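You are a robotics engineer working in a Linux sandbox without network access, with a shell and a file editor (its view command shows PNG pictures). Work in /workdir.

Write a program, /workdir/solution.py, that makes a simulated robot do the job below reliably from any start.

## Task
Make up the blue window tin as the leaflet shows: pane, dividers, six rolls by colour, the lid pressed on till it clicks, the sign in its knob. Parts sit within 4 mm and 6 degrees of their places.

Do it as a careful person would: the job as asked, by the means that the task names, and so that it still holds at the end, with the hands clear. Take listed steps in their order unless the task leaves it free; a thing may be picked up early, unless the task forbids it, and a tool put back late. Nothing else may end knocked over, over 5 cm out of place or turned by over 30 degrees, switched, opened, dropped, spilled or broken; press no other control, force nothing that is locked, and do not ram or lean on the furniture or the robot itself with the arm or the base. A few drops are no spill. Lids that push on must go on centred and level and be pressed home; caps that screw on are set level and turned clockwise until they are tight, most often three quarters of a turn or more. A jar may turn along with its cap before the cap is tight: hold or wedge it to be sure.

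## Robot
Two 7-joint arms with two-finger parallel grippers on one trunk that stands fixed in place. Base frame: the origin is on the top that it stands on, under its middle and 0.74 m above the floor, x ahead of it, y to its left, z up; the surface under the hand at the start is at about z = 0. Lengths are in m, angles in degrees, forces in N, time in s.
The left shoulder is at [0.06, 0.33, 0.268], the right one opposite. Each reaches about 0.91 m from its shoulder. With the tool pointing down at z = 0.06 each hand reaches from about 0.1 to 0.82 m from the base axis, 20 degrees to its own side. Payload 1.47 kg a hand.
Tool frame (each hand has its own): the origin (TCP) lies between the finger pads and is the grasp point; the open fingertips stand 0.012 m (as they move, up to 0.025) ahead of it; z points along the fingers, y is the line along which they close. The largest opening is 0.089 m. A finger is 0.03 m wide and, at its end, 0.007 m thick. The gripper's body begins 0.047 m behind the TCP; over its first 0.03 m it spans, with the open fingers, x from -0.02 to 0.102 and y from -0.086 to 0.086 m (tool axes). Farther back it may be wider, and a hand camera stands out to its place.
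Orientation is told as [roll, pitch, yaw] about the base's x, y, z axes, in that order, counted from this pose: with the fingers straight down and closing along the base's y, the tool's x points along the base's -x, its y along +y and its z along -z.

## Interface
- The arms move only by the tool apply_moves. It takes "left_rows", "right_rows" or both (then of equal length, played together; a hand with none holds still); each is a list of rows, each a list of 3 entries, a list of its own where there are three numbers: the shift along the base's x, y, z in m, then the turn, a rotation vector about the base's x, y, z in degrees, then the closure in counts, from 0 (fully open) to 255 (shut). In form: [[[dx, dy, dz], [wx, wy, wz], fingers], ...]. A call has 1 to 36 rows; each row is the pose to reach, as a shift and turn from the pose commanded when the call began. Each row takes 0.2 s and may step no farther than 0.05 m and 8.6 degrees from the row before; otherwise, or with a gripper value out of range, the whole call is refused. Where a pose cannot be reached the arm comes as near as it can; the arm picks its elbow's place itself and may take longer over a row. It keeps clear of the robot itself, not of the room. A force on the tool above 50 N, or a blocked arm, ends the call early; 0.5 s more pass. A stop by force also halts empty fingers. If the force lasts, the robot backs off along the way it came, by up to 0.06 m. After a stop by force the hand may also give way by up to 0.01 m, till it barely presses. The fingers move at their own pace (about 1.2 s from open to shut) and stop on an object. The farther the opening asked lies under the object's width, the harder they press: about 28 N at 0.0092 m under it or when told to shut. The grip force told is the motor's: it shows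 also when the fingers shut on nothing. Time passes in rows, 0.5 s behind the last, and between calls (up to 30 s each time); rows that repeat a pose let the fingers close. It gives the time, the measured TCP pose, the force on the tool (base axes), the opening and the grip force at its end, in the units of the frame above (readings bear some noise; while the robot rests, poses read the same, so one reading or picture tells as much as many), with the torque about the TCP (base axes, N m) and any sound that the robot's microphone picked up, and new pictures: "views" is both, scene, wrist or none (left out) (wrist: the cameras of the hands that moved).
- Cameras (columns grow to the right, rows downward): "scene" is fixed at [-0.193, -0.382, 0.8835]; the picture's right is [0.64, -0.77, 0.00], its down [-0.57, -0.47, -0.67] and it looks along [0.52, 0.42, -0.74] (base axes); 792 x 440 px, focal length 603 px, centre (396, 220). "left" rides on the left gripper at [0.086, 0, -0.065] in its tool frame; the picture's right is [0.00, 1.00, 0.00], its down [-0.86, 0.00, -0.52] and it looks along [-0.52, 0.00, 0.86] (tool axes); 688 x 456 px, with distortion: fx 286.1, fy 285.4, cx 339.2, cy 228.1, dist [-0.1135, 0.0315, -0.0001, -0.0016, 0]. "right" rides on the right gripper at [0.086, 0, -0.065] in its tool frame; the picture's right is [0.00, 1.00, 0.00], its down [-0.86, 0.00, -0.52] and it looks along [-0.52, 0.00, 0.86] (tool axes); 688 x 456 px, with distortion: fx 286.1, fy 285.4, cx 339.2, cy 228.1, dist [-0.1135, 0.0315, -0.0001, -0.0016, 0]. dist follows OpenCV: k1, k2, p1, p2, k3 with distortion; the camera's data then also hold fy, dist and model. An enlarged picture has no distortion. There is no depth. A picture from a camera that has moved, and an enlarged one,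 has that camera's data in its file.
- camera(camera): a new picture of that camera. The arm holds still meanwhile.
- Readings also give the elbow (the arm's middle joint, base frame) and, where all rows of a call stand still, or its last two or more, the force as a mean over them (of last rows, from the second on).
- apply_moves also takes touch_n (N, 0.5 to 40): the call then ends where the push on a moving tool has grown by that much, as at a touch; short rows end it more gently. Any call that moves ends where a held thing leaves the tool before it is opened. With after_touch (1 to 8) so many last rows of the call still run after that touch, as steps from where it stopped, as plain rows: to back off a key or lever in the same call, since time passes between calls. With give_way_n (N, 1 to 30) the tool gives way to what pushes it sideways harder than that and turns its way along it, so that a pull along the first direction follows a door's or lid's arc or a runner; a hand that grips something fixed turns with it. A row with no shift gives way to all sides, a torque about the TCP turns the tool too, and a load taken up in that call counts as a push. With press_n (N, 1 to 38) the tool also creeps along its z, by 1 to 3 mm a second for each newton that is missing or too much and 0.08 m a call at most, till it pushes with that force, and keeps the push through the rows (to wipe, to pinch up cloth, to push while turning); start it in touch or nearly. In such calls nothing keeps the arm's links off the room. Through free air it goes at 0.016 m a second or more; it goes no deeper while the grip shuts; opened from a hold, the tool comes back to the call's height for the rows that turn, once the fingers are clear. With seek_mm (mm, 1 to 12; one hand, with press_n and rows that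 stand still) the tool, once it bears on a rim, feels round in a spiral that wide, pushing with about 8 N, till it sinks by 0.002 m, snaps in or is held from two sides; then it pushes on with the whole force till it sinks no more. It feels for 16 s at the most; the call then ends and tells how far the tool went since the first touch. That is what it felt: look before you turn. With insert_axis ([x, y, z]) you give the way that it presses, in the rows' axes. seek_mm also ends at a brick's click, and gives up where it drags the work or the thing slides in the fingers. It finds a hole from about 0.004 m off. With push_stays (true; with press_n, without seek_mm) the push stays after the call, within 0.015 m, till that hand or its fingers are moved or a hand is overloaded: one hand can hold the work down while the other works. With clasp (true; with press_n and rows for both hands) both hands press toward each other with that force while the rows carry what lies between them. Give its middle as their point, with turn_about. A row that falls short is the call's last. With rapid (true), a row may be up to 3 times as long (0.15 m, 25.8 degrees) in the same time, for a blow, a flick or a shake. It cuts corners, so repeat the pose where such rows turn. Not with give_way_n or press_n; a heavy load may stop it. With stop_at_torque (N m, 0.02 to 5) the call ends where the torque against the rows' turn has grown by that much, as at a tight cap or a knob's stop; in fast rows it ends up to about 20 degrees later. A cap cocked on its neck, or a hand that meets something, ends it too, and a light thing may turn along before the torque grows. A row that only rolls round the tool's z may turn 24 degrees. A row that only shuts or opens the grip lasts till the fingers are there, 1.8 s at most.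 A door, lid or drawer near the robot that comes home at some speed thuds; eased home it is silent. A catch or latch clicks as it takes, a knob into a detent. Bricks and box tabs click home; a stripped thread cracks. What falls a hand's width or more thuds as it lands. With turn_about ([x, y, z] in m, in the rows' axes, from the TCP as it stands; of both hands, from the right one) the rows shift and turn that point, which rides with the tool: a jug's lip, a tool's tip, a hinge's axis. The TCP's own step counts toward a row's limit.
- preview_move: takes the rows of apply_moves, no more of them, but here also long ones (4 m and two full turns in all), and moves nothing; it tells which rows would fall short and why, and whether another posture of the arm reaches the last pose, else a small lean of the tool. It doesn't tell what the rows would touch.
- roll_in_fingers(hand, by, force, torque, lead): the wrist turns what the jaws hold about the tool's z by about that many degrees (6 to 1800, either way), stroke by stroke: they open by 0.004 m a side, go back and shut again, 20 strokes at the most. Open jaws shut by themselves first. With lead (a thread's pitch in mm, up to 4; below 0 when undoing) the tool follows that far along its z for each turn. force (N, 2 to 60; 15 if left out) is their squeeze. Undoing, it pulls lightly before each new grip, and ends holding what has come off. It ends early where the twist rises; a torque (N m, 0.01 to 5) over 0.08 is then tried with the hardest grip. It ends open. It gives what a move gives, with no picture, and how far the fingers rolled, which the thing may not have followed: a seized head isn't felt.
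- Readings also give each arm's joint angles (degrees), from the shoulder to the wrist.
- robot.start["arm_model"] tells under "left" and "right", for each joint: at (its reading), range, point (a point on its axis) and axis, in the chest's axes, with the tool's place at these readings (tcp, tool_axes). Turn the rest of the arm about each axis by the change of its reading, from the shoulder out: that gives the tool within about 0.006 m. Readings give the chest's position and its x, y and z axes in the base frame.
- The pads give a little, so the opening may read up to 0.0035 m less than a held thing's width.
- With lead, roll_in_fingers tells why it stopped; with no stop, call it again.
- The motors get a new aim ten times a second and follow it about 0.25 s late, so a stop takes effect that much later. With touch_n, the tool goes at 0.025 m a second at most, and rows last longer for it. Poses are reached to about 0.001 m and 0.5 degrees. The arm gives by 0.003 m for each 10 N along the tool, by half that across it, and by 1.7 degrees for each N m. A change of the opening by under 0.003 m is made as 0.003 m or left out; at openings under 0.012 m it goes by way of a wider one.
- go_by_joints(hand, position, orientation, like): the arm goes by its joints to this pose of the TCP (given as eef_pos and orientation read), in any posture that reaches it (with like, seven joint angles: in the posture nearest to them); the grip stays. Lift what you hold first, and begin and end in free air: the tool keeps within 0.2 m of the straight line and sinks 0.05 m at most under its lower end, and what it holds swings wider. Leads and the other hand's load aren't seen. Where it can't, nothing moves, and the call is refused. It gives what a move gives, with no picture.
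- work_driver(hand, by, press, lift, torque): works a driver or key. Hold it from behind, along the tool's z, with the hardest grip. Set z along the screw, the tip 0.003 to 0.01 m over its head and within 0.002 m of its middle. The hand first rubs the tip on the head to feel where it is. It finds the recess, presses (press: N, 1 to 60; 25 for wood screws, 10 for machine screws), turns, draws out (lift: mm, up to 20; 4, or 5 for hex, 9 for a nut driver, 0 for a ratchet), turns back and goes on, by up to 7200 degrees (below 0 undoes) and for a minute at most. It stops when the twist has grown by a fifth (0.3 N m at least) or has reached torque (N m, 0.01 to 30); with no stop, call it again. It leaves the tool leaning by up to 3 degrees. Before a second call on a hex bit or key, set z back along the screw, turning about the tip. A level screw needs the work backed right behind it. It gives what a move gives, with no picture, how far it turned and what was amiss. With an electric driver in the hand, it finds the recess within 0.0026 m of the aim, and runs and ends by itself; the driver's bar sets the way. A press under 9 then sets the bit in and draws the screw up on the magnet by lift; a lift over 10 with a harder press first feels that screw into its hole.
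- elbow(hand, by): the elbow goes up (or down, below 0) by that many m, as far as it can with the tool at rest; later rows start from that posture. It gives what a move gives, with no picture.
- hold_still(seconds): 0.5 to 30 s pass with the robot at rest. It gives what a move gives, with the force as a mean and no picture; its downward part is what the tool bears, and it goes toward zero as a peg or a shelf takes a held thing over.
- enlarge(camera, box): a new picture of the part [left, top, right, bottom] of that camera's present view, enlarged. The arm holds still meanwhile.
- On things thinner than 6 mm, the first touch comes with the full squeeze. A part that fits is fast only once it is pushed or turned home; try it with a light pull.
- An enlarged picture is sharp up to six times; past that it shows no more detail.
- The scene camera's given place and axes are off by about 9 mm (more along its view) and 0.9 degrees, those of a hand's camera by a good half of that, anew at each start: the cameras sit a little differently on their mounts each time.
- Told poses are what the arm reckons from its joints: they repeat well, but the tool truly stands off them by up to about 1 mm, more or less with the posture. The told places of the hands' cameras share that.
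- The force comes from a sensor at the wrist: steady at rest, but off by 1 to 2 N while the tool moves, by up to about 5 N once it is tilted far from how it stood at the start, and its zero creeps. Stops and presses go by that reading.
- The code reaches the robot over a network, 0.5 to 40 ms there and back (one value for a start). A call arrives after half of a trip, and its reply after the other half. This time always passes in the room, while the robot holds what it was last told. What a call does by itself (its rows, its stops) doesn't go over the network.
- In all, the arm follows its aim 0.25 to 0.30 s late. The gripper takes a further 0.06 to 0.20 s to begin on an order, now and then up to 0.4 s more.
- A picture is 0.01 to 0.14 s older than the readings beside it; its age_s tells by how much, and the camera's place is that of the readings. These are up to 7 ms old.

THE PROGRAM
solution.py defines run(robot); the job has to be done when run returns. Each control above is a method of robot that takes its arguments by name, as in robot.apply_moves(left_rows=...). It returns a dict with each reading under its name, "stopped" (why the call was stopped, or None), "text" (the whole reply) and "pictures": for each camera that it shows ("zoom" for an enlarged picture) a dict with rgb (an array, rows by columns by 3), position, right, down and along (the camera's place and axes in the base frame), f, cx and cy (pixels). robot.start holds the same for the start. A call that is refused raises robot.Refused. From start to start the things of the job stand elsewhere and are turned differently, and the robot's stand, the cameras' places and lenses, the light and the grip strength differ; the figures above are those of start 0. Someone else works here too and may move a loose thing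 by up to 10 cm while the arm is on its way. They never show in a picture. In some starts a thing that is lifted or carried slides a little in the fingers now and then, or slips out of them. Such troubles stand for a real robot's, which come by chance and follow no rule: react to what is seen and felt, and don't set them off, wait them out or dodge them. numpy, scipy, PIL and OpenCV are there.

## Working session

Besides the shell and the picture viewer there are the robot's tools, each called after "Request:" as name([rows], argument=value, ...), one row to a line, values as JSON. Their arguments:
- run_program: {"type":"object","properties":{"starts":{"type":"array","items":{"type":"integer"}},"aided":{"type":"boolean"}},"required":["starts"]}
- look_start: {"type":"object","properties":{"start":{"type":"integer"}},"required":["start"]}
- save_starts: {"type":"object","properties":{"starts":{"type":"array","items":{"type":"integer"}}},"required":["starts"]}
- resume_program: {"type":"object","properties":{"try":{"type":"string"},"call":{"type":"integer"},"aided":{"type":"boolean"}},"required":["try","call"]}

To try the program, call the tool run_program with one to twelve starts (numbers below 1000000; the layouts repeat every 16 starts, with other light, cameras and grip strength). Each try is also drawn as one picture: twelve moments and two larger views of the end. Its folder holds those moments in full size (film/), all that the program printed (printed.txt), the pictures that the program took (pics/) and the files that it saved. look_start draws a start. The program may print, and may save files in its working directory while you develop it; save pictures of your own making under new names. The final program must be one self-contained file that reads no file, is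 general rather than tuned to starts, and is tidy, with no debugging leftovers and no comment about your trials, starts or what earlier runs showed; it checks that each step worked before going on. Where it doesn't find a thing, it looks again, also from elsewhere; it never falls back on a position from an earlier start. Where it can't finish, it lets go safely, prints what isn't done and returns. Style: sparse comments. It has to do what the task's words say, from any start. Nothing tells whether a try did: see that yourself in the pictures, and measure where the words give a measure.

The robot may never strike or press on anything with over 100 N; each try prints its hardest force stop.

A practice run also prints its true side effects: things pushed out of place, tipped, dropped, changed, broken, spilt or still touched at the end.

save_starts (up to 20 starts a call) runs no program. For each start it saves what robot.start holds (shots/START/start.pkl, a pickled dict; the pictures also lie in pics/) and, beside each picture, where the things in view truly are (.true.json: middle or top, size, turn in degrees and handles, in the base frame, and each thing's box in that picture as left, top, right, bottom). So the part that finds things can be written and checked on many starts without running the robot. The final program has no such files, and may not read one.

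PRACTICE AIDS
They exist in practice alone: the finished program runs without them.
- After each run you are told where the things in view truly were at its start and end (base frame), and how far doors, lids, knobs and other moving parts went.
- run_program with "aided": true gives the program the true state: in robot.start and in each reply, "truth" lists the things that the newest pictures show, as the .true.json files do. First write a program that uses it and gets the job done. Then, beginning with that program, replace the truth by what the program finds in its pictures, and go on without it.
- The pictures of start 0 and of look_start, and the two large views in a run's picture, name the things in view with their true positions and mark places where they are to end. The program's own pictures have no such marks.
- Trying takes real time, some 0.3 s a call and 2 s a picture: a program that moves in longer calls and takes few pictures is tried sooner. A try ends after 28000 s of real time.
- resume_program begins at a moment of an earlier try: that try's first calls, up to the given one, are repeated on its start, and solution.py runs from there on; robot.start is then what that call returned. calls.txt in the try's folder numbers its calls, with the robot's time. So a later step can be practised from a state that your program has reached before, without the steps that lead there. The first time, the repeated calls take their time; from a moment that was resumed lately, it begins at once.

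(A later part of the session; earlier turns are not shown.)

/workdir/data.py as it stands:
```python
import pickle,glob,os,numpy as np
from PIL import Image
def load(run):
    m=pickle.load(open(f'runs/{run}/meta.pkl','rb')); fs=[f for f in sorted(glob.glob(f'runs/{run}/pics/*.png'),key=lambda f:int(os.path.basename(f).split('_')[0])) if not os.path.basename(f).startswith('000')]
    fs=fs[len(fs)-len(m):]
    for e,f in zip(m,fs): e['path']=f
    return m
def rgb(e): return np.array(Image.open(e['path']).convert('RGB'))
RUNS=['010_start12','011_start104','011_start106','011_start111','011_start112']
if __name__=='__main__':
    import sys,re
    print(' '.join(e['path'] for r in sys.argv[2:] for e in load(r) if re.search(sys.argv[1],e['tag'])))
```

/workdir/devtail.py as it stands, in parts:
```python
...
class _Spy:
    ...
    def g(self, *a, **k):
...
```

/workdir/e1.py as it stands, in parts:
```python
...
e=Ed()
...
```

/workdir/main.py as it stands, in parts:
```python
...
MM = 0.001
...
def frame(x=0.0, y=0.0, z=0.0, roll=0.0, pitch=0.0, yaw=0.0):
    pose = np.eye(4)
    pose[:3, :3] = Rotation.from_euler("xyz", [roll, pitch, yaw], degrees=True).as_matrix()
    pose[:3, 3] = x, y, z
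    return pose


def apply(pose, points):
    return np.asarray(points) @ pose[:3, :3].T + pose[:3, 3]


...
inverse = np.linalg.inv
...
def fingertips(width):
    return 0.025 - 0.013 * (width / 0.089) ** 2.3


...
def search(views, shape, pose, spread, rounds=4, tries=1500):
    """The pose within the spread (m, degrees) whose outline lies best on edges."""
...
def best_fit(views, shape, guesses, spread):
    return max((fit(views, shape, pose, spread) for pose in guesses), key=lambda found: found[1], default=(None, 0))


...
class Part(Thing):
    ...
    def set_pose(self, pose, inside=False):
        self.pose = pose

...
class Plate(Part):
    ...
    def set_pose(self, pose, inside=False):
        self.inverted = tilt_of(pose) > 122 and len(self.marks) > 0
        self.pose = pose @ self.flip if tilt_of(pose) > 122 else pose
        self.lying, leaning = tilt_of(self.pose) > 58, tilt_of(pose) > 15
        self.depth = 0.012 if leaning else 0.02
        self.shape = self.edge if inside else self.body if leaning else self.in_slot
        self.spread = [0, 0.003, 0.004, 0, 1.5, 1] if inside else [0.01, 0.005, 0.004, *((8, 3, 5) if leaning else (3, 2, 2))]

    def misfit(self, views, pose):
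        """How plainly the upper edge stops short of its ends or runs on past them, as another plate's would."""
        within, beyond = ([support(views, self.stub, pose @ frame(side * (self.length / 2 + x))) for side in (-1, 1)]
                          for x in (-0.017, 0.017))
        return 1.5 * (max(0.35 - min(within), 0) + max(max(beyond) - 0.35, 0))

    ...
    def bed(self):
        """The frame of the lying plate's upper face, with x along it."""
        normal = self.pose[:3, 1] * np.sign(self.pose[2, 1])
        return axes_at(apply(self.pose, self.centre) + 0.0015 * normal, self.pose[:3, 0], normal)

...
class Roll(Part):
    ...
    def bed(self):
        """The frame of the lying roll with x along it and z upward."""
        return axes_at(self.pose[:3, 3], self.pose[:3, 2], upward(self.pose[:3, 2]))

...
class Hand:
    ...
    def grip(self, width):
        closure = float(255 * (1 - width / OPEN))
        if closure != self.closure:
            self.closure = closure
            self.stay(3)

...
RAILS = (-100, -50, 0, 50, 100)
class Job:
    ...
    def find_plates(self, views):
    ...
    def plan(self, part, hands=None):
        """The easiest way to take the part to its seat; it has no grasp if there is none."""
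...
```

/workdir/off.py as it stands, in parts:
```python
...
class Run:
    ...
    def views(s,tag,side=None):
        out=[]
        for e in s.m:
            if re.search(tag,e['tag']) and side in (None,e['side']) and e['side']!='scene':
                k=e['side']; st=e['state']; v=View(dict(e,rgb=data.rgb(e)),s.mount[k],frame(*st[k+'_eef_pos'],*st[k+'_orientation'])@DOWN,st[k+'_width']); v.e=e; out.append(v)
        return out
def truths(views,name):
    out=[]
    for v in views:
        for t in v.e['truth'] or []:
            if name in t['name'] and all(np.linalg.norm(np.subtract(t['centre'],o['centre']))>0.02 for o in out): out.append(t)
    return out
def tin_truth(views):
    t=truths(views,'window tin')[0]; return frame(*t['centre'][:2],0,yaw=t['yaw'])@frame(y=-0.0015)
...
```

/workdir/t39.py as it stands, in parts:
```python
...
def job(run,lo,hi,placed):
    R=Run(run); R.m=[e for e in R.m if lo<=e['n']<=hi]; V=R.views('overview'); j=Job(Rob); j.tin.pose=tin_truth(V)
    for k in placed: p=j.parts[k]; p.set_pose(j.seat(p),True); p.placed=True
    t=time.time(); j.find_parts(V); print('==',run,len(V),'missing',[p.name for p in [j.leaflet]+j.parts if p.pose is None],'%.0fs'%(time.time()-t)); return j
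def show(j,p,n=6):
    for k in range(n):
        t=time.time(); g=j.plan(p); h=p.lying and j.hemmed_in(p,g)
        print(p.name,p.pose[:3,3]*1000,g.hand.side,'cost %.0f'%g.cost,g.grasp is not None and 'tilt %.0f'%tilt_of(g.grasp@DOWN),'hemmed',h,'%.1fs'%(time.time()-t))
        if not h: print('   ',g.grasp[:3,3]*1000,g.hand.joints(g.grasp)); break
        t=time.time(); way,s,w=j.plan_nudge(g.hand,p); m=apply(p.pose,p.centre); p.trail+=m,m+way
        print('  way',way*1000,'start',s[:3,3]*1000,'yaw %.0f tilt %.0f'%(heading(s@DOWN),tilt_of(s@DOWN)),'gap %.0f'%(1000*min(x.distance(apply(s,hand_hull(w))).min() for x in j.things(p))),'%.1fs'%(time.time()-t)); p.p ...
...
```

```bash
cd /workdir && cat devtail.py && cat t39.py && cat resbuild.py && cat dropbuild2.sh droptail2.py && cat ed.py && ls runs | tail -30
```

```text
# ======== development logging only ========
import warnings as _w; _w.simplefilter("ignore", UserWarning)
import resource as _res, pickle as _pk, time as _time, traceback as _tb
_LOG = open('log.txt', 'w')
_S = {}
def _log(*a):
    print('%6.0f' % _S['spy'].clock, *a, file=_LOG, flush=True)
def _f(v, k=1000): return '[' + ' '.join('%.1f' % (x * k) for x in v) + ']'
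def _p(p): return 'None' if p is None else _f(p[:3, 3]) + _f(Rotation.from_matrix(p[:3, :3]).as_euler('xyz', degrees=True), 1)
def _d(a, b):
    d = inverse(a) @ b
    return _f(d[:3, 3]) + _f(Rotation.from_matrix(d[:3, :3]).as_rotvec(degrees=True), 1)
class _Spy:
    def __init__(s, robot):
        s._r, s.n, s.log, s.Refused, s.last, s.tag, s.clock, s.truth, s.hide = robot, 0, [], robot.Refused, robot.start, [], 0, [], True
        s.start = {k: v for k, v in robot.start.items() if k != 'truth'}
    def __getattr__(s, name):
        f = getattr(s._r, name)
        def call(**kw):
            s.n += 1
            try: r = f(**kw)
            except s.Refused as e:
                _log('  REFUSED #%d' % s.n, name, kw.get('hand'), np.round(kw.get('position', 0), 3), np.round(kw.get('orientation', 0)), str(e)[:200]); raise
            if 'left_eef_pos' in r: s.last = r; s.clock = r['clock']
            truth = r.pop('truth', None)
            if truth: s.truth = truth
            extra = [l for l in r['text'].split('\n') if not l.startswith(('left', 'right', 'chest', 'clock'))]
            if extra and name not in ('camera', 'enlarge'):
                k = kw.get('hand') or ('left' if 'left_rows' in kw else 'right')
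                _log('  #%d' % s.n, name, k, _f(r[k + '_eef_pos']), 'F', r[k + '_wrist_force'], 'w', r[k + '_width'], ' | '.join(extra).split('; the commanded')[0].replace('the force on the tool changed by as much as was asked','touch')[:160])
            for k, p in r.get('pictures', {}).items():
                s.log.append(dict({a: b for a, b in p.items() if a != 'rgb'}, n=s.n, side=kw.get('camera', k), tag=' '.join(s.tag), truth=truth,
                    state={a: b for a, b in s.last.items() if a.startswith(('left', 'right'))}))
            return r
        return call
def _true(thing):
    if thing.pose is None: return ''
    c = apply(thing.pose, UP * (0 if isinstance(thing, Roll) else getattr(thing, 'top', 0.09) / 2) + [0, 0.0015 * (thing.name == 'tin'), 0])
    T = [t for t in _S['spy'].truth if thing.name.replace(' roll', ' cracker').replace('tin', 'window tin') in t['name'] and 'leaflet' not in t['name']]
    if not T: return ''
    t = min(T, key=lambda t: np.linalg.norm(t['centre'] - c))
    return 'vs truth %s tilt %s' % (_f(thing.pose[:3, :3].T @ (c - t['centre'])), t['tilt'])
def _wrap(cls, name, after=None):
    f = getattr(cls, name)
    def g(self, *a, **k):
        spy = _S['spy']; label = name + ''.join(':' + x.name.replace(' ', '_') for x in a if isinstance(x, Thing)); spy.tag.append(label); _S['fits'] = []
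        try:
            r = f(self, *a, **k)
            if after: _log(label, '#%d' % spy.n, after(self, r, *a))
            return r
        except Trouble as e:
            if not getattr(e, 'told', 0): e.told = 1; _log('TROUBLE #%d' % spy.n, label, e, _S['fits'][-3:])
            raise
        finally: spy.tag.pop()
    setattr(cls, name, g)
_support = support
def support(*a, **k):
    r = _support(*a, **k); _S['fits'].append(round(float(r), 2))
    if a[1] in (TIN, CLOSED_TIN): _S['tin'] = _S['fits'][-1]
    return r
_crinkles = crinkles
def crinkles(*a):
    r = _crinkles(*a); _log('   crinkles %.4f' % r, _S['fits'][-1:]); return r
_wrap(Job, 'overview'); _wrap(Job, 'recover', lambda j, r: '')
_wrap(Job, 'calibrate', lambda j, r, h, g: (h.side, _S['fits'], _f(h.mount[:3]), _f(h.mount[3:], 1), _p(j.tin.pose), _true(j.tin)))
_wrap(Job, 'find_parts', lambda j, r, v: ' '.join('%s %s %s' % (t.name, _p(t.pose), _true(t)) for t in j.parts if t.lost_at is not None and not t.placed) + ' ' + 'missing: ' + ','.join(t.name for t in [j.leaflet] + j.parts if t.pose is None))
_wrap(Job, 'inspect', lambda j, r, h, p: ' '.join(map(str, (h.side, _S['fits'], _p(p.pose), _true(p)))))
_wrap(Job, 'review', lambda j, r, h, *a: ' '.join(map(str, (h.side, _S.get('tin'), _p(j.tin.pose), _true(j.tin)))))
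_wrap(Job, 'check', lambda j, r, v, p, *t: ' '.join(map(str, (p.placed, _S['fits'], p.pose is not None and _d(j.seat(p), p.pose), _true(p)))))
_wrap(Job, 'pick', lambda j, r, p, g: ' '.join(map(str, (g.hand.side, _S['fits'], 'cost %.0f tilt %.0f' % (g.cost, tilt_of(g.grasp @ DOWN)), g.hand.width, _p(g.hold) if p.lying else ''))))
_wrap(Job, 'find_fallen', lambda j, r, v, p, l: ' '.join(map(str, (_S['fits'][-6:], _p(p.pose), _true(p))))); _wrap(Job, 'find_again')
_wrap(Job, 'hand_over', lambda j, r, *a: (_S['fits'], _p(r[1])))
_wrap(Job, 'tin_in_place', lambda j, r, *a: (r, _S['fits']))
_wrap(Job, 'lower', lambda j, r, h, seat, hold, *a: _d(seat, h.pose @ inverse(hold)))
_wrap(Job, 'nudge', lambda j, r, *a: ''); _wrap(Job, 'set_in'); _wrap(Job, 'press_lid')
_run = run
def run(robot):
    spy = _S['spy'] = _Spy(robot); _S['fits'] = []; jobs = []; init = Job.__init__
    def keep(j, r): init(j, r); jobs.append(j)
    Job.__init__ = keep
    try: _run(spy)
    except Exception: _log(_tb.format_exc()); raise
    finally:
        _log('END', 'mem', _res.getrusage(0).ru_maxrss // 1024, [(p.name, p.tries) for p in jobs[0].parts if p.tries != 1 or not p.placed])
        _pk.dump(spy.log, open('meta.pkl', 'wb')); _pk.dump({h.side: h.mount for h in jobs[0].hands}, open('mount.pkl', 'wb'))
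from off import *
import main
class Rob: start=pickle.load(open('shots/0/start.pkl','rb'))
def job(run,lo,hi,placed):
    R=Run(run); R.m=[e for e in R.m if lo<=e['n']<=hi]; V=R.views('overview'); j=Job(Rob); j.tin.pose=tin_truth(V)
    for k in placed: p=j.parts[k]; p.set_pose(j.seat(p),True); p.placed=True
    t=time.time(); j.find_parts(V); print('==',run,len(V),'missing',[p.name for p in [j.leaflet]+j.parts if p.pose is None],'%.0fs'%(time.time()-t)); return j
def show(j,p,n=6):
    for k in range(n):
        t=time.time(); g=j.plan(p); h=p.lying and j.hemmed_in(p,g)
        print(p.name,p.pose[:3,3]*1000,g.hand.side,'cost %.0f'%g.cost,g.grasp is not None and 'tilt %.0f'%tilt_of(g.grasp@DOWN),'hemmed',h,'%.1fs'%(time.time()-t))
        if not h: print('   ',g.grasp[:3,3]*1000,g.hand.joints(g.grasp)); break
        t=time.time(); way,s,w=j.plan_nudge(g.hand,p); m=apply(p.pose,p.centre); p.trail+=m,m+way
        print('  way',way*1000,'start',s[:3,3]*1000,'yaw %.0f tilt %.0f'%(heading(s@DOWN),tilt_of(s@DOWN)),'gap %.0f'%(1000*min(x.distance(apply(s,hand_hull(w))).min() for x in j.things(p))),'%.1fs'%(time.time()-t)); p.pose=frame(*way*1.2)@p.pose
if __name__=='__main__':
    j=job('029_start352',590,617,range(9)); p=[r for r in j.rolls if r.lying][0]; show(j,p)
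    j=job('029_start351',407,433,range(6)); p=min([r for r in j.rolls if r.lying],key=lambda r:r.pose[1,3]); 
    for r in j.rolls:
        if r.lying and r is not p: r.pose=None
    show(j,p)
    j=job('029_start350',91,118,[]); p=j.pane; p.set_pose(frame(.4533,.4455,.021,-50.6,0,86.5)); show(j,p)
    j=job('025_start341',285,312,[1,2]); p=j.shorts[1]; p.set_pose(frame(.359,.3948,.0111,67.5,0,93.3)); show(j,p,3)
    j=job('025_start349',228,255,[1,2,3]); p=[r for r in j.rolls if r.lying][0]; p.set_pose(frame(.2379,.0439,.0249,-176.4,88.4,176)); show(j,p)
# resbuild.py "placed idx" "todo idx" "x,y lost"
import sys,pickle,numpy as np
s=pickle.load(open('shots/0/start.pkl','rb'))
pics={k:{a:float(s['pictures'][k][a]) for a in ('f','cx','cy')} for k in ('left','right')}
tail=f'''
_init0 = _Spy.__init__
def _init1(s, robot):
    _init0(s, robot)
    s.start.update({{k: v for k, v in robot.hold_still(seconds=0.5).items() if k not in ('truth', 'pictures')}})
    s.start.setdefault('arm_model', {s['arm_model']!r}); s.last = s.start
    s.start['pictures'] = {{k: dict(v, rgb=np.zeros((456, 688, 3))) for k, v in {pics!r}.items()}}
_Spy.__init__ = _init1
_begin, _work = Job.begin, Job.work
def _b(j):
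    j.recover()
    for h in j.hands: h.closure = 1.0
    fp = j.find_parts
    def first(views):
        for k in {sys.argv[1]}: p = j.parts[k]; p.set_pose(j.seat(p), True); p.placed = True
        del j.find_parts; fp(views)
    j.find_parts = first
    _begin(j)
    todo = [j.parts[k] for k in {sys.argv[2]}]; lost = frame({sys.argv[3]})
    todo.sort(key=lambda p: -1 if p.pose is None else apart(p.pose, lost)); todo = todo[:1]; todo[0].lost_at = lost
    Job.next_part = lambda j: next((p for p in todo if not p.placed and p.tries < 4), None)
Job.begin = _b
'''
open('solution.py','w').write(open('main.py').read()+open('devtail.py').read()+tail)
cat main.py devtail.py droptail2.py | sed "s/MODES_HERE/$1/" > solution.py

_MODES = MODES_HERE
_pick, _work = Job.pick, Job.work
def _dropping(j, part, plan):
    r = _pick(j, part, plan); rnd = _S['rnd']; self = plan.hand
    if part in _S['drop']:
        _S['drop'].remove(part)
        a, t = rnd.uniform(0, 6.28), rnd.uniform(6, 16) if part in j.rolls else rnd.uniform(2, 7)
        with suppress(Unreachable): self.move(frame(z=-rnd.uniform(0, 0.02)) @ self.aim @ frame(roll=t * np.cos(a), pitch=t * np.sin(a)))
        shut = self.closure; self.load = None; self.grip(self.held.width + 0.012); self.stay(6); self.closure = shut; self.stay(4)
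        _log('DROP', part.name, '%.0f' % t, _p(self.pose))
        self.load = part; self.stay(1)
    return r
Job.pick = _dropping
def _some(self):
    rnd = _S['rnd'] = np.random.default_rng(int(abs(self.hands[0].robot.start['pictures']['left']['rgb'].sum())))
    mode = rnd.choice(_MODES); _log('MODE', mode)
    if mode == 'plates': todo = self.parts[:4]; drop = todo[:2] + [todo[rnd.integers(2, 4)]]; todo = todo[:max(map(todo.index, drop)) + 1]
    if mode == 'top': todo = self.parts[-2:]; drop = list(todo)
    if mode == 'rolls': k = 2 * rnd.integers(3); todo = self.rolls[k:k + 2]; drop = list(todo)
    _S['drop'] = drop
    def nxt(j):
        part = next((p for p in todo if not p.placed), None)
        return None if part is None or part.tries > 4 else part
    Job.next_part = nxt
    _work(self)
    _log('RESULT', [(p.name, p.tries, bool(p.placed)) for p in todo])
Job.work = _some
class Ed:
    def __init__(s,f='/workdir/main.py'): s.f=f; s.s=open(f).read()
    def rep(s,a,b):
        assert s.s.count(a)==1,(s.s.count(a),a)
        s.s=s.s.replace(a,b)
    def between(s,a,z,b):
        assert s.s.count(a)==1,(s.s.count(a),a)
        i=s.s.index(a); k=s.s.index(z,i+len(a)); s.s=s.s[:i]+b+s.s[k:]
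    def save(s): compile(s.s,s.f,'exec'); open(s.f,'w').write(s.s)
025_start340
025_start341
025_start342
025_start345
025_start346
025_start347
025_start349
026_start341
027_start341
028_start349
029_start339
029_start348
029_start350
029_start351
029_start352
029_start353
029_start354
029_start355
030_start350
031_start352
032_start352
033_start350
034_start356
034_start357
034_start358
034_start359
034_start360
034_start361
034_start362
034_start363
```

```bash
cd /workdir && sed -i "s/('left', 'right', 'chest', 'clock'))\]/('left', 'right', 'chest', 'clock', 'head'))]/" devtail.py && grep -c "'head'" devtail.py; cat see.py; for s in 356 358 360; do echo == $s; grep -v "head pan" runs/034_start$s/log.txt | cut -c1-220 | grep -v "^ *[0-9]* *#" | tail -32; done
```

```text
1
import sys
from off import *
# see.py cols scale run:lo-hi[:tag] ...
ims=[]
for a in sys.argv[3:]:
    r,rng,*tag=a.split(':'); lo,hi=map(int,rng.split('-')); R=Run(r); R.m=[e for e in R.m if lo<=e['n']<=hi]
    for v in R.views(tag[0] if tag else ''):
        im=v.picture['rgb'].copy(); cv2.putText(im,'%s #%d %s'%(r[-3:],v.e['n'],v.e['tag'][-22:]),(5,22),0,.7,(255,0,0),2); ims.append(im)
sheet(ims,int(sys.argv[1]),'v/a.png',float(sys.argv[2]))
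== 356
   351 nudge:pane #188 
   366 inspect:pane #198 left [0.93, 0.58, 0.65, 0.97, 0.97, 0.97, 0.67, 0.57, 0.97] [415.3 356.7 10.0][95.2 -0.0 91.2] vs truth [0.6 0.2 0.1] tilt 96
   418 nudge:pane #216 
   433 inspect:pane #226 left [0.95, 0.62, 0.67, 0.97, 0.97, 0.97, 0.66, 0.62, 0.97] [417.6 402.0 9.5][95.4 -0.1 91.1] vs truth [-0.3 -0.3 0.4] tilt 96
   458 pick:pane #234 left [0.95] cost 7 tilt 2 0.084 [48.0 9.9 41.3][87.0 -0.0 -0.0]
   483 hand_over:pane #249 ([0.6], '[0.0 0.0 93.0][180.0 0.0 -0.0]')
   486 tin_in_place #253 (np.True_, [0.8])
   511 lower #258 [0.2 0.2 2.9][0.1 -0.1 0.0]
   541 check:pane #276 True [0.78, 0.81] [0.0 0.2 -0.8][-0.0 -0.2 -0.3] vs truth [-0.6 -0.3 -0.8] tilt 0
   541 review:pane #276 right 0.85 [211.0 -36.9 0.0][0.0 0.0 -11.8] vs truth [0.2 0.6 -0.0] tilt 0
   564 review #293 left 0.84 [210.8 -36.9 0.0][0.0 0.0 -12.1] vs truth [-0.0 0.5 -0.0] tilt 0
   581 inspect:long_divider #303 left [0.84, 0.8, 0.78, 0.04, 0.05] [348.9 303.2 8.9][0.0 0.0 92.3] vs truth [0.2 0.1 0.9] tilt 0
   601 pick:long_divider #312 left [0.96] cost 1 tilt 0 0.0029 
   607 DROP long divider 3 [348.8 302.9 231.5][-177.0 1.5 -87.6]
   608 recover #317 
   649 find_parts #345 long divider None  missing: long divider,short divider
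   676 find_fallen:long_divider #357 [0.62, 0.62, 0.62, 0.62, 0.62, 0.62] [298.9 303.5 40.2][109.1 0.3 92.1] vs truth [1.4 -0.8 0.7] tilt 70
   714 review #372 right 0.81 [210.9 -37.1 0.0][0.0 0.0 -11.8] vs truth [0.1 0.4 -0.0] tilt 0
   729 inspect:long_divider #384 left [0.72, 0.41, 0.43, 0.51, 0.5, 0.5, 0.48, 0.43, 0.53] [351.6 304.9 22.9][-72.4 0.1 92.0] vs truth [1.0 0.6 -0.1] tilt 70
   745 TROUBLE #391 pick:long_divider the hand met something beside the long divider [0.73]
   748 recover #393 
   777 review #409 right 0.85 [211.0 -37.1 0.0][0.0 0.0 -11.8] vs truth [0.2 0.4 -0.0] tilt 0
   792 inspect:long_divider #421 left [0.7, 0.42, 0.45, 0.49, 0.5, 0.52, 0.47, 0.45, 0.53] [351.6 304.7 22.6][-71.8 0.3 91.9] vs truth [0.9 0.6 -0.2] tilt 70
   812 TROUBLE #428 pick:long_divider the hand met something beside the long divider [0.79]
   814 recover #430 
   839 review #446 right 0.85 [210.7 -37.0 0.0][0.0 0.0 -11.8] vs truth [-0.0 0.4 -0.0] tilt 0
   854 inspect:long_divider #458 left [0.68, 0.4, 0.43, 0.51, 0.51, 0.51, 0.47, 0.46, 0.47] [351.7 304.9 22.7][-71.8 0.0 92.0] vs truth [0.9 0.5 -0.3] tilt 70
   873 TROUBLE #465 pick:long_divider the hand met something beside the long divider [0.73]
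   877 recover #467 
   901 review #483 right 0.84 [210.6 -37.0 0.0][0.0 0.0 -11.8] vs truth [-0.1 0.4 -0.0] tilt 0
   901 RESULT [('pane', 2, True), ('long divider', 5, False), ('short divider', 0, False)]
   907 END mem 474 [('pane', 2), ('long divider', 5), ('short divider', 0), ('short divider', 0), ('white roll', 0), ('white roll', 0), ('pink roll', 0), ('pink roll', 0), ('green roll', 0), ('green roll', 0), ('lid', 0)
== 358
   321 review #190 left 0.9 [219.8 11.2 0.0][0.0 0.0 -72.9] vs truth [0.4 0.1 -0.0] tilt 0
   338 inspect:pane #200 left [0.96, 0.61, 0.62, 0.93, 0.93, 0.93, 0.62, 0.65, 0.93] [404.1 310.6 21.8][-50.6 -0.1 99.5] vs truth [0.2 -0.4 0.2] tilt 50
   359 pick:pane #209 left [0.81] cost 89 tilt 63 0.0029 
   364 tin_in_place #213 (np.True_, [0.76])
   390 lower #218 [-0.6 0.4 0.9][0.1 -0.0 0.0]
   414 check:pane #236 True [0.67, 0.73] [0.0 -0.3 -0.1][0.0 0.1 0.1] vs truth [-1.0 -0.0 -0.1] tilt 0
   414 review:pane #236 left 0.91 [219.7 11.0 0.0][0.0 0.0 -72.8] vs truth [-0.4 0.3 -0.0] tilt 0
   430 inspect:long_divider #246 left [0.86, 0.82, 0.81, 0.02, 0.04] [353.3 305.9 9.7][-4.6 -0.2 99.3] vs truth [0.4 -0.3 1.6] tilt 5
   450 pick:long_divider #255 left [0.95] cost 1 tilt 5 0.0029 
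   456 DROP long divider 3 [348.1 305.3 220.1][-173.7 2.4 -80.6]
   458 recover #262 
   498 find_parts #289 long divider None  missing: long divider,short divider
   523 find_fallen:long_divider #301 [0.64, 0.64, 0.65, 0.6, 0.64, 0.6] [301.8 299.1 37.3][104.9 -0.1 99.4] vs truth [-0.5 -1.7 0.9] tilt 70
   560 review #316 right 0.91 [219.6 10.9 0.0][0.0 0.0 -73.0] vs truth [-0.3 0.2 -0.0] tilt 0
   574 inspect:long_divider #328 left [0.63, 0.43, 0.48, 0.46, 0.48, 0.51, 0.53, 0.45, 0.38] [352.1 306.6 15.1][-66.6 2.7 99.4] vs truth [-0.5 5.9 -0.9] tilt 70
   623 nudge:long_divider #346 
   637 inspect:long_divider #355 left [0.71, 0.41, 0.44, 0.45, 0.46, 0.46, 0.4, 0.39, 0.51] [396.7 313.9 22.9][-70.7 0.4 97.3] vs truth [0.6 -0.3 -0.5] tilt 69
   682 nudge:long_divider #373 
   697 inspect:long_divider #382 left [0.71, 0.4, 0.42, 0.48, 0.49, 0.48, 0.45, 0.42, 0.51] [407.2 314.7 22.9][-71.1 0.3 95.4] vs truth [1.2 0.0 0.1] tilt 69
   717 TROUBLE #389 pick:long_divider the hand met something beside the long divider [0.7]
   720 recover #391 
   745 review #407 right 0.92 [219.7 10.9 0.0][0.0 0.0 -73.0] vs truth [-0.3 0.3 -0.0] tilt 0
   759 inspect:long_divider #419 left [0.72, 0.42, 0.44, 0.42, 0.49, 0.48, 0.47, 0.41, 0.51] [406.3 314.7 22.8][-71.1 0.5 95.5] vs truth [1.2 0.1 -0.0] tilt 69
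   781 TROUBLE #427 pick:long_divider the long divider is askew or not alone in the fingers [0.77]
   786 recover #429 
   813 review #445 right 0.91 [219.6 11.0 0.0][0.0 0.0 -73.0] vs truth [-0.4 0.2 -0.0] tilt 0
   828 inspect:long_divider #457 left [0.73, 0.41, 0.43, 0.46, 0.51, 0.51, 0.49, 0.42, 0.55] [405.8 314.1 23.1][-71.5 0.4 95.4] vs truth [0.7 0.1 0.6] tilt 69
   848 TROUBLE #465 pick:long_divider the long divider is askew or not alone in the fingers [0.75]
   853 recover #467 
   879 review #483 right 0.92 [219.8 10.9 0.0][0.0 0.0 -72.9] vs truth [-0.3 0.3 -0.0] tilt 0
   879 RESULT [('pane', 3, True), ('long divider', 5, False), ('short divider', 0, False)]
   884 END mem 460 [('pane', 3), ('long divider', 5), ('short divider', 0), ('short divider', 0), ('white roll', 0), ('white roll', 0), ('pink roll', 0), ('pink roll', 0), ('green roll', 0), ('green roll', 0), ('lid', 0)
== 360
     0 MODE plates
    62 calibrate #39 ('left', [0.75, 0.93], '[6.1 3.0 -5.1]', '[-0.1 0.3 -0.2]', '[239.8 -131.5 0.0][0.0 0.0 11.6]', 'vs truth [-0.5 0.1 -0.0] tilt 0')
    94 calibrate #58 ('right', [0.94, 0.72], '[-2.5 6.2 -1.8]', '[0.2 -0.4 -0.0]', '[239.9 -131.6 0.0][0.0 0.0 11.7]', 'vs truth [-0.4 -0.0 -0.0] tilt 0')
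    94 find_parts #58  missing: 
   124 review #69 left 0.92 [239.9 -131.4 0.0][0.0 0.0 11.7] vs truth [-0.4 0.2 -0.0] tilt 0
   142 inspect:pane #79 left [0.9, 0.76, 0.79, 0.13, 0.2] [484.8 168.9 8.2][0.0 0.0 90.7] vs truth [-0.1 0.2 0.2] tilt 0
   161 pick:pane #88 left [1.0] cost 2 tilt 0 0.0028 
   167 DROP pane 5 [485.3 169.0 224.6][176.5 4.2 -89.4]
   170 recover #95 
   211 find_parts #122 pane None  missing: pane
   242 find_fallen:pane #134 [0.85, 0.85, 0.85, 0.85, 0.85, 0.85] [482.4 174.2 21.7][78.4 -0.0 90.9] vs truth [-0.2 -0.7 -0.6] tilt 78
   278 review #147 right 0.94 [239.7 -131.7 0.0][0.0 0.0 11.6] vs truth [-0.6 -0.1 -0.0] tilt 0
   292 inspect:pane #158 left [0.84, 0.5, 0.53, 0.75, 0.75, 0.75, 0.47, 0.48, 0.75] [482.1 174.2 21.7][78.2 -0.1 90.9] vs truth [-0.2 -0.5 -0.9] tilt 78
   313 TROUBLE #165 pick:pane the pane is not in the fingers [0.94]
   318 recover #168 
   357 find_parts #195 pane None  missing: pane
   386 find_fallen:pane #207 [0.85, 0.85, 0.85, 0.85, 0.85, 0.85] [481.8 173.3 21.6][78.3 -0.2 91.0] vs truth [-1.0 -0.8 -0.2] tilt 79
   420 review #220 right 0.91 [239.9 -131.8 0.0][0.0 0.0 11.6] vs truth [-0.5 -0.2 -0.0] tilt 0
   434 inspect:pane #231 left [0.83, 0.49, 0.52, 0.75, 0.75, 0.75, 0.49, 0.43, 0.74] [481.6 173.8 22.1][78.7 -0.1 90.9] vs truth [-0.5 -0.5 -0.3] tilt 79
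   455 TROUBLE #238 pick:pane the pane is not in the fingers [0.95]
   461 recover #241 
   502 find_parts #268 pane None  missing: pane
   531 find_fallen:pane #280 [0.85, 0.85, 0.85, 0.85, 0.85, 0.85] [481.3 172.7 21.8][78.8 -0.0 91.0] vs truth [-0.5 -1.0 -0.7] tilt 79
   565 review #293 right 0.9 [239.8 -131.7 0.0][0.0 0.0 11.6] vs truth [-0.6 -0.1 -0.0] tilt 0
   580 inspect:pane #304 left [0.83, 0.49, 0.51, 0.74, 0.74, 0.74, 0.5, 0.46, 0.73] [481.5 173.3 22.1][79.0 -0.0 91.0] vs truth [0.0 -0.9 -0.5] tilt 79
   600 TROUBLE #311 pick:pane the pane is not in the fingers [0.94]
   605 recover #314 
   644 find_parts #341 pane None  missing: pane
   672 find_fallen:pane #353 [0.85, 0.85, 0.85, 0.85, 0.85, 0.85] [481.3 172.4 21.8][78.9 -0.0 91.1] vs truth [-0.8 -1.0 -0.7] tilt 79
   672 RESULT [('pane', 5, False), ('long divider', 0, False), ('short divider', 0, False)]
   689 END mem 470 [('pane', 5), ('long divider', 0), ('short divider', 0), ('short divider', 0), ('white roll', 0), ('white roll', 0), ('pink roll', 0), ('pink roll', 0), ('green roll', 0), ('green roll', 0), ('lid', 0)
```

```bash
cd /workdir && python3 see.py 4 0.6 034_start356:373-391 034_start358:317-328 034_start358:383-389 034_start360:148-165
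```

```text
(no output)
```

View /workdir/v/a.png

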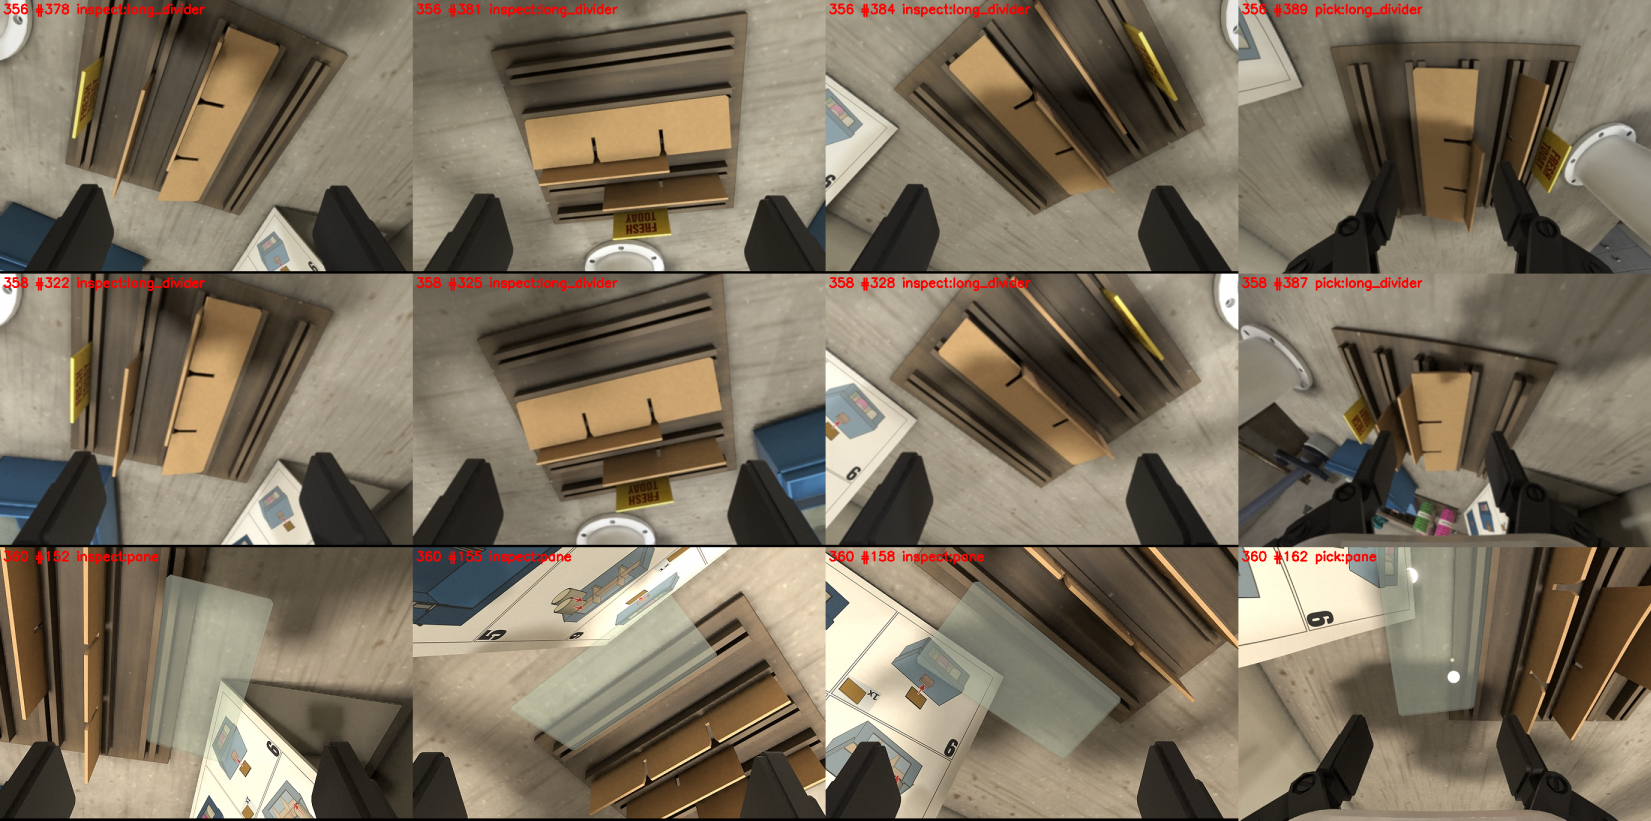

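```bash
cd /workdir && sed -n '158,168p' runs/034_start360/calls.txt | cut -c1-260; grep -n "#16[0-8]\|#23[5-9]" runs/034_start360/log.txt | cut -c1-220; cat off.py | head -50
cat > t46.py <<'E'
from t39 import *
import pickle
J={}
j=job('034_start356',318,345,[0]); j.long.set_pose(frame(.3516,.3049,.0229,-72.4,.1,92)); J['356']=j,1
j=job('034_start358',263,289,[0]); j.long.set_pose(frame(.3521,.3066,.0151,-66.6,2.7,99.4)); J['358']=j,1
j=job('034_start360',96,122,[]); j.pane.set_pose(frame(.4821,.1742,.0217,78.2,-.1,90.9)); J['360']=j,0
j=job('029_start350',91,118,[]); j.pane.set_pose(frame(.4533,.4455,.021,-50.6,0,86.5)); J['350']=j,0
j=job('025_start341',285,312,[1,2]); j.shorts[1].set_pose(frame(.359,.3948,.0111,67.5,0,93.3)); J['341']=j,3
S={k:(dict(tin=j.tin.pose,leaflet=j.leaflet.pose,walls=j.walls.pose,rack=j.rack.pose,parts=[(p.pose,p.placed) for p in j.parts],clutter=j.clutter),i) for k,(j,i) in J.items()}
pickle.dump(S,open('scenes.pkl','wb'))
E
python3 t46.py
```

```text
158 292.0 s enlarge
159 294.9 s go_by_joints
160 300.8 s apply_moves
161 301.8 s hold_still
162 301.8 s camera
163 309.4 s apply_moves
164 311.8 s apply_moves
165 312.6 s apply_moves
166 314.8 s apply_moves
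167 316.8 s apply_moves
168 317.6 s apply_moves
14:   312   #164 apply_moves left [526.2 222.1 43.8] F [1.0, 0.1, 6.1] w 0.0732 stopped in row 3 (left hand): the held thing left the tool
15:   313 TROUBLE #165 pick:pane the pane is not in the fingers [0.94]
16:   318 recover #168 
21:   455 TROUBLE #238 pick:pane the pane is not in the fingers [0.95]
import data,pickle,os,re,time
from main import *
np.set_printoptions(suppress=True,linewidth=200,precision=2)
class Run:
    def __init__(s,name):
        s.name=name; s.m=data.load(name); f=f'runs/{name}/mount.pkl'
        s.mount=pickle.load(open(f,'rb')) if os.path.exists(f) else {k:np.zeros(6) for k in ('left','right')}
    def views(s,tag,side=None):
        out=[]
        for e in s.m:
            if re.search(tag,e['tag']) and side in (None,e['side']) and e['side']!='scene':
                k=e['side']; st=e['state']; v=View(dict(e,rgb=data.rgb(e)),s.mount[k],frame(*st[k+'_eef_pos'],*st[k+'_orientation'])@DOWN,st[k+'_width']); v.e=e; out.append(v)
        return out
def truths(views,name):
    out=[]
    for v in views:
        for t in v.e['truth'] or []:
            if name in t['name'] and all(np.linalg.norm(np.subtract(t['centre'],o['centre']))>0.02 for o in out): out.append(t)
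    return out
def tin_truth(views):
    t=truths(views,'window tin')[0]; return frame(*t['centre'][:2],0,yaw=t['yaw'])@frame(y=-0.0015)
def diff(a,b):
    d=inverse(a)@b; return np.r_[d[:3,3]*1000,Rotation.from_matrix(d[:3,:3]).as_rotvec(degrees=True)]
def draw(view,items,k=1):
    im=cv2.resize(view.picture['rgb'],None,fx=k,fy=k,interpolation=cv2.INTER_CUBIC)
    for shape,pose,*col in items:
        for u in view.outline(shape,pose)[1]: cv2.circle(im,tuple(int(round(a)) for a in (u+.5)*k-.5),1,col[0] if col else (255,0,0),-1)
    return im
def sheet(ims,cols,path,sc=1):
    h=max(i.shape[0] for i in ims); w=max(i.shape[1] for i in ims); S=np.zeros((h*-(-len(ims)//cols),w*cols,3),np.uint8)
    for n,i in enumerate(ims): S[n//cols*h:n//cols*h+i.shape[0],n%cols*w:n%cols*w+i.shape[1]]=i if i.ndim==3 else i[...,None]
    cv2.imwrite(path,cv2.resize(S,None,fx=sc,fy=sc,interpolation=cv2.INTER_AREA)[...,::-1])
== 034_start356 8 missing ['long divider', 'short divider'] 11s
== 034_start358 8 missing ['long divider', 'short divider'] 9s
== 034_start360 8 missing ['pane'] 12s
== 029_start350 8 missing ['pane'] 10s
== 025_start341 8 missing ['short divider'] 8s
```

```bash
cd /workdir && cat > t47.py <<'E'
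from t39 import *
for run,lo,hi in (('034_start356',318,345),('034_start358',263,289),('034_start356',1,22)):
    R=Run(run); R.m=[e for e in R.m if lo<=e['n']<=hi]; V=R.views('overview'); j=Job(Rob); j.tin.pose=tin_truth(V)
    j.find_plates(V); print(run,len(V),[ (p.name,None if p.pose is None else (inverse(j.rack.pose)@p.pose)[:3,3]*1000) for p in j.parts if isinstance(p,Plate)])
    print([ (t['name'],apply(inverse(j.rack.pose),t['centre'])*1000,t['tilt']) for t in truths(V,'divider')])
    p=j.shorts[0]
    for y in RAILS:
        slot=j.rack.pose@frame(y=y*MM,z=.008)
        pose,score=best_fit(V,p.in_slot,[slot@frame(x) for x in (-.025,.025)],[0.03,0.003,0,0,0,1]); print(y,'%.2f %.2f'%(score,p.misfit(V,pose)),(inverse(slot)@pose)[:3,3]*1000)
E
python3 t47.py
```

```text
034_start356 8 [('pane', None), ('long divider', None), ('short divider', array([-28.64,  53.24,   8.  ])), ('short divider', None), ('sign', array([  0.42, 101.3 ,   8.  ]))]
[('long divider', array([  0.44, -24.94,  32.  ]), 70), ('short divider', array([-30.57,  51.35,  36.  ]), 0), ('short divider', array([29.6 ,  3.93, 36.  ]), 6)]
-100 0.33 0.14 [-20.06   7.09   0.  ]
-50 0.13 0.52 [40.91  1.71  0.  ]
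0 0.40 0.04 [-38.9   -8.62   0.  ]
50 0.77 0.00 [-28.64   3.24   0.  ]
100 0.54 0.52 [-33.7    2.02   0.  ]
034_start358 8 [('pane', None), ('long divider', None), ('short divider', array([-29.95,  56.3 ,   8.  ])), ('short divider', None), ('sign', array([  0.27, 101.02,   8.  ]))]
[('long divider', array([  3.  , -25.03,  32.  ]), 70), ('short divider', array([-28.95,  52.15,  36.  ]), 4), ('short divider', array([30.87,  2.83, 36.  ]), 6)]
-100 0.36 0.17 [-22.42  -6.29   0.  ]
-50 0.11 0.52 [-41.23   1.     0.  ]
0 0.44 0.25 [42.02 -6.26  0.  ]
50 0.82 0.00 [-29.95   6.3    0.  ]
100 0.54 0.52 [-33.15   1.85   0.  ]
034_start356 6 [('pane', array([ -0.81, -99.59,   8.  ])), ('long divider', array([  1.52, -49.33,   8.  ])), ('short divider', array([-27.93,  51.73,   8.  ])), ('short divider', array([31.87,  1.41,  8.  ])), ('sign', array([  5.78, 102.93,   8.  ]))]
[('long divider', array([  1.44, -49.3 ,  36.  ]), 0), ('short divider', array([-28.66,  49.97,  36.  ]), 0), ('short divider', array([31.43,  0.56, 36.  ]), 0)]
-100 0.33 0.22 [-24.41   3.39   0.  ]
-50 0.72 0.26 [-37.5    0.77   0.  ]
0 0.71 0.00 [31.87  1.41  0.  ]
50 0.78 0.00 [-27.93   1.73   0.  ]
100 0.53 0.47 [37.18  0.78  0.  ]
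```

```bash
cd /workdir && cat > sc.py <<'E'
from t39 import *
S=pickle.load(open('scenes.pkl','rb'))
def scene(k):
    d,i=S[k]; j=Job(Rob); j.tin.pose,j.leaflet.pose,j.walls.pose,j.rack.pose,j.clutter=d['tin'],d['leaflet'],d['walls'],d['rack'],d['clutter']
    for p,(pose,placed) in zip(j.parts,d['parts']):
        if pose is not None: p.set_pose(pose,placed)
        p.placed=placed
    if k in ('356','358'): j.shorts[1].set_pose(j.rack.pose@frame(.0315,.001,.008))
    return j,j.parts[i]
def tell(j,p,g):
    for w in (g.grip.opening,g.grip.width):
        for side in (-1,1):
            t=apply(g.grasp,[(x,side*w/2,fingertips(w)) for x in (-.015,.015)])
            print('   w %.0f'%(w*1000),'plate',(apply(inverse(p.bed()),t)*1000).round(1).tolist(),'rack',(apply(inverse(j.rack.pose),t)*1000).round(1).tolist())
if __name__=='__main__':
    for k in S:
        j,p=scene(k); print('==',k,(inverse(j.rack.pose)@p.pose)[:3,3]*1000); show(j,p,4); g=j.plan(p)
        if p.lying: tell(j,p,g)
E
python3 sc.py; grep -h "pick:pane.*0\.08\|pick:long.*0\.05\|pick:short.*0\.05\|pick:sign.*0\.0[567]" runs/*/log.txt | cut -c1-150
```

```text
== 356 [  1.28 -51.59  22.9 ]
long divider [351.6 304.9  22.9] left cost 13 tilt 8 hemmed False 0.5s
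    [329.38 212.11  47.23] [ 22.09  -6.95   0.   158.43   5.49  35.56 -70.58]
   w 65 plate [[-77.0, -31.7, 1.1], [-107.0, -31.7, 1.1]] rack [[-75.7, -55.5, 24.4], [-105.7, -55.4, 24.4]]
   w 65 plate [[-77.0, 32.3, -10.2], [-107.0, 32.3, -10.2]] rack [[-75.4, 8.9, 33.0], [-105.4, 9.0, 33.0]]
   w 56 plate [[-77.0, -27.6, -1.5], [-107.0, -27.6, -1.5]] rack [[-75.7, -50.8, 23.2], [-105.7, -50.7, 23.2]]
   w 56 plate [[-77.0, 27.6, -11.2], [-107.0, 27.6, -11.2]] rack [[-75.4, 4.7, 30.6], [-105.4, 4.8, 30.6]]
== 358 [  1.67 -49.23  15.1 ]
long divider [352.1 306.6  15.1] left cost 39 tilt 13 hemmed True 0.4s
  way [39.59  5.73  0.  ] start [280.47 296.11  60.02] yaw 99 tilt 0 gap 5 3.9s
long divider [399.61 313.47  15.1 ] left cost 39 tilt 13 hemmed True 0.4s
  way [39.59  5.73  0.  ] start [327.97 302.98  60.02] yaw -171 tilt 0 gap 9 4.4s
long divider [447.11 320.35  15.1 ] left cost 4 tilt 21 hemmed False 4.4s
    [416.15 364.74  32.19] [ -7.32  14.52   0.   133.33   4.11  52.55  88.51]
   w 65 plate [[33.0, 32.6, -13.3], [63.0, 32.6, -13.3]] rack [[33.4, -84.9, 26.7], [63.3, -84.8, 25.3]]
   w 65 plate [[33.0, -32.4, -9.9], [63.0, -32.4, -9.9]] rack [[32.4, -145.8, 4.1], [62.4, -145.8, 2.7]]
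   w 56 plate [[33.0, 28.0, -14.9], [63.0, 28.0, -14.9]] rack [[33.2, -88.5, 23.4], [63.2, -88.4, 22.0]]
   w 56 plate [[33.0, -28.0, -12.0], [63.0, -28.0, -12.0]] rack [[32.4, -141.0, 3.9], [62.3, -140.9, 2.5]]
== 360 [  5.41 -97.75  21.7 ]
pane [482.1 174.2  21.7] left cost 12 tilt 2 hemmed False 0.7s
    [523.52 222.83  36.85] [ 13.13  18.63   0.   128.97  -1.03  30.69 -75.09]
   w 89 plate [[63.0, -44.1, -14.9], [33.0, -44.1, -14.9]] rack [[68.4, -184.8, 26.3], [38.4, -184.8, 26.2]]
   w 89 plate [[63.0, 43.5, 0.5], [33.0, 43.5, 0.5]] rack [[68.4, -95.8, 23.5], [38.4, -95.8, 23.4]]
   w 84 plate [[63.0, -41.4, -16.1], [33.0, -41.4, -16.1]] rack [[68.4, -182.3, 24.6], [38.4, -182.3, 24.5]]
   w 84 plate [[63.0, 41.4, -1.5], [33.0, 41.4, -1.5]] rack [[68.4, -98.4, 21.9], [38.4, -98.4, 21.9]]
== 350 [   0.6  -101.75   21.  ]
pane [453.3 445.5  21. ] left cost 6 tilt 52 hemmed False 0.3s
    [377.22 454.56  83.83] [-42.97  -9.4    0.   164.85  93.37  46.11 -46.34]
== 341 [ 6.17 -8.86 11.1 ]
short divider [359.  394.8  11.1] right cost 98 tilt 32 hemmed True 0.4s
  way [-2.3  39.93  0.  ] start [380.27 299.32  42.  ] yaw -87 tilt 20 gap 33 5.3s
short divider [356.24 442.72  11.1 ] left cost 44 tilt 45 hemmed True 1.0s
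  way [-2.3  39.93  0.  ] start [377.02 355.77  39.91] yaw -87 tilt 0 gap 31 4.1s
short divider [353.47 490.64  11.1 ] left cost 4 tilt 13 hemmed False 4.3s
    [377.97 540.13  27.66] [-31.16   5.23   0.   154.58  32.76  10.78  30.4 ]
   w 65 plate [[33.0, 31.7, -9.4], [63.0, 31.7, -9.4]] rack [[135.2, -8.4, 2.4], [165.2, -8.4, 2.4]]
   w 65 plate [[33.0, -32.3, -20.7], [63.0, -32.3, -20.7]] rack [[135.2, -71.9, 16.4], [165.2, -71.9, 16.4]]
   w 56 plate [[33.0, 27.6, -12.0], [63.0, 27.6, -12.0]] rack [[135.2, -13.2, 1.6], [165.2, -13.2, 1.6]]
   w 56 plate [[33.0, -27.6, -21.7], [63.0, -27.6, -21.7]] rack [[135.2, -67.9, 13.7], [165.2, -67.9, 13.7]]
   369 TROUBLE #164 pick:long_divider the long divider has been moved [0.05]
   538 pick:sign #338 left [0.79] cost 6 tilt 0 0.0698 [-0.0 16.0 27.5][90.0 -90.0 0.0]
   378 pick:long_divider #223 left [0.79] cost 4 tilt 25 0.0559 [-48.0 16.0 28.0][-90.0 0.0 180.0]
   768 pick:short_divider #443 right [0.9] cost 12 tilt 54 0.0542 [47.7 -9.0 21.5][-71.6 4.8 -14.2]
   659 pick:short_divider #357 left [0.8] cost 7 tilt 1 0.056 [48.0 -17.5 26.9][-87.0 0.0 0.0]
   357 pick:long_divider #205 left [0.88] cost 8 tilt 43 0.056 [42.7 19.2 28.0][-90.0 0.0 -165.0]
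   860 pick:short_divider #194 left [0.72] cost 4 tilt 23 0.0559 [48.0 16.0 28.0][90.0 0.0 0.0]
   458 pick:pane #234 left [0.95] cost 7 tilt 2 0.084 [48.0 9.9 41.3][87.0 -0.0 -0.0]
   575 pick:long_divider #308 left [0.8] cost 8 tilt 2 0.0562 [48.0 19.0 28.0][90.0 0.0 0.0]
   298 pick:pane #166 left [0.98] cost 9 tilt 20 0.0839 [44.5 15.5 42.0][-90.0 0.0 -165.0]
   572 pick:long_divider #316 left [0.97] cost 7 tilt 0 0.0562 [48.0 19.0 28.0][-90.0 0.0 180.0]
```

```bash
cd /workdir && python3 - <<'E'
import glob,re
for f in sorted(glob.glob('runs/*/log.txt')):
    for l in open(f):
        m=re.search(r'inspect:(\S+) #(\d+) \w+ \[([^\]]*)\] (.*)',l)
        if m:
            s=eval('['+m[3]+']')
            if len(s)==9 and max(s[1:8])>s[8]+.05: print(f[5:17],m[1],m[2],s[0],max(s[1:8]),s[8],m[4])
E
```

```text
024_start335 short_divider 276 0.65 0.87 0.53 [390.6 355.8 25.6][-92.4 -0.1 98.9] vs truth [-1.5 -0.5 0.2] tilt 90
025_start341 short_divider 425 0.65 0.88 0.8 [360.4 394.0 13.0][69.5 0.1 92.8] vs truth [0.3 1.8 0.3] tilt 65
026_start341 short_divider 560 0.68 0.91 0.81 [433.6 479.8 10.5][66.7 -0.1 84.2] vs truth [-0.8 0.4 0.5] tilt 66
034_start358 long_divider 328 0.63 0.53 0.38 [352.1 306.6 15.1][-66.6 2.7 99.4] vs truth [-0.5 5.9 -0.9] tilt 70
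```

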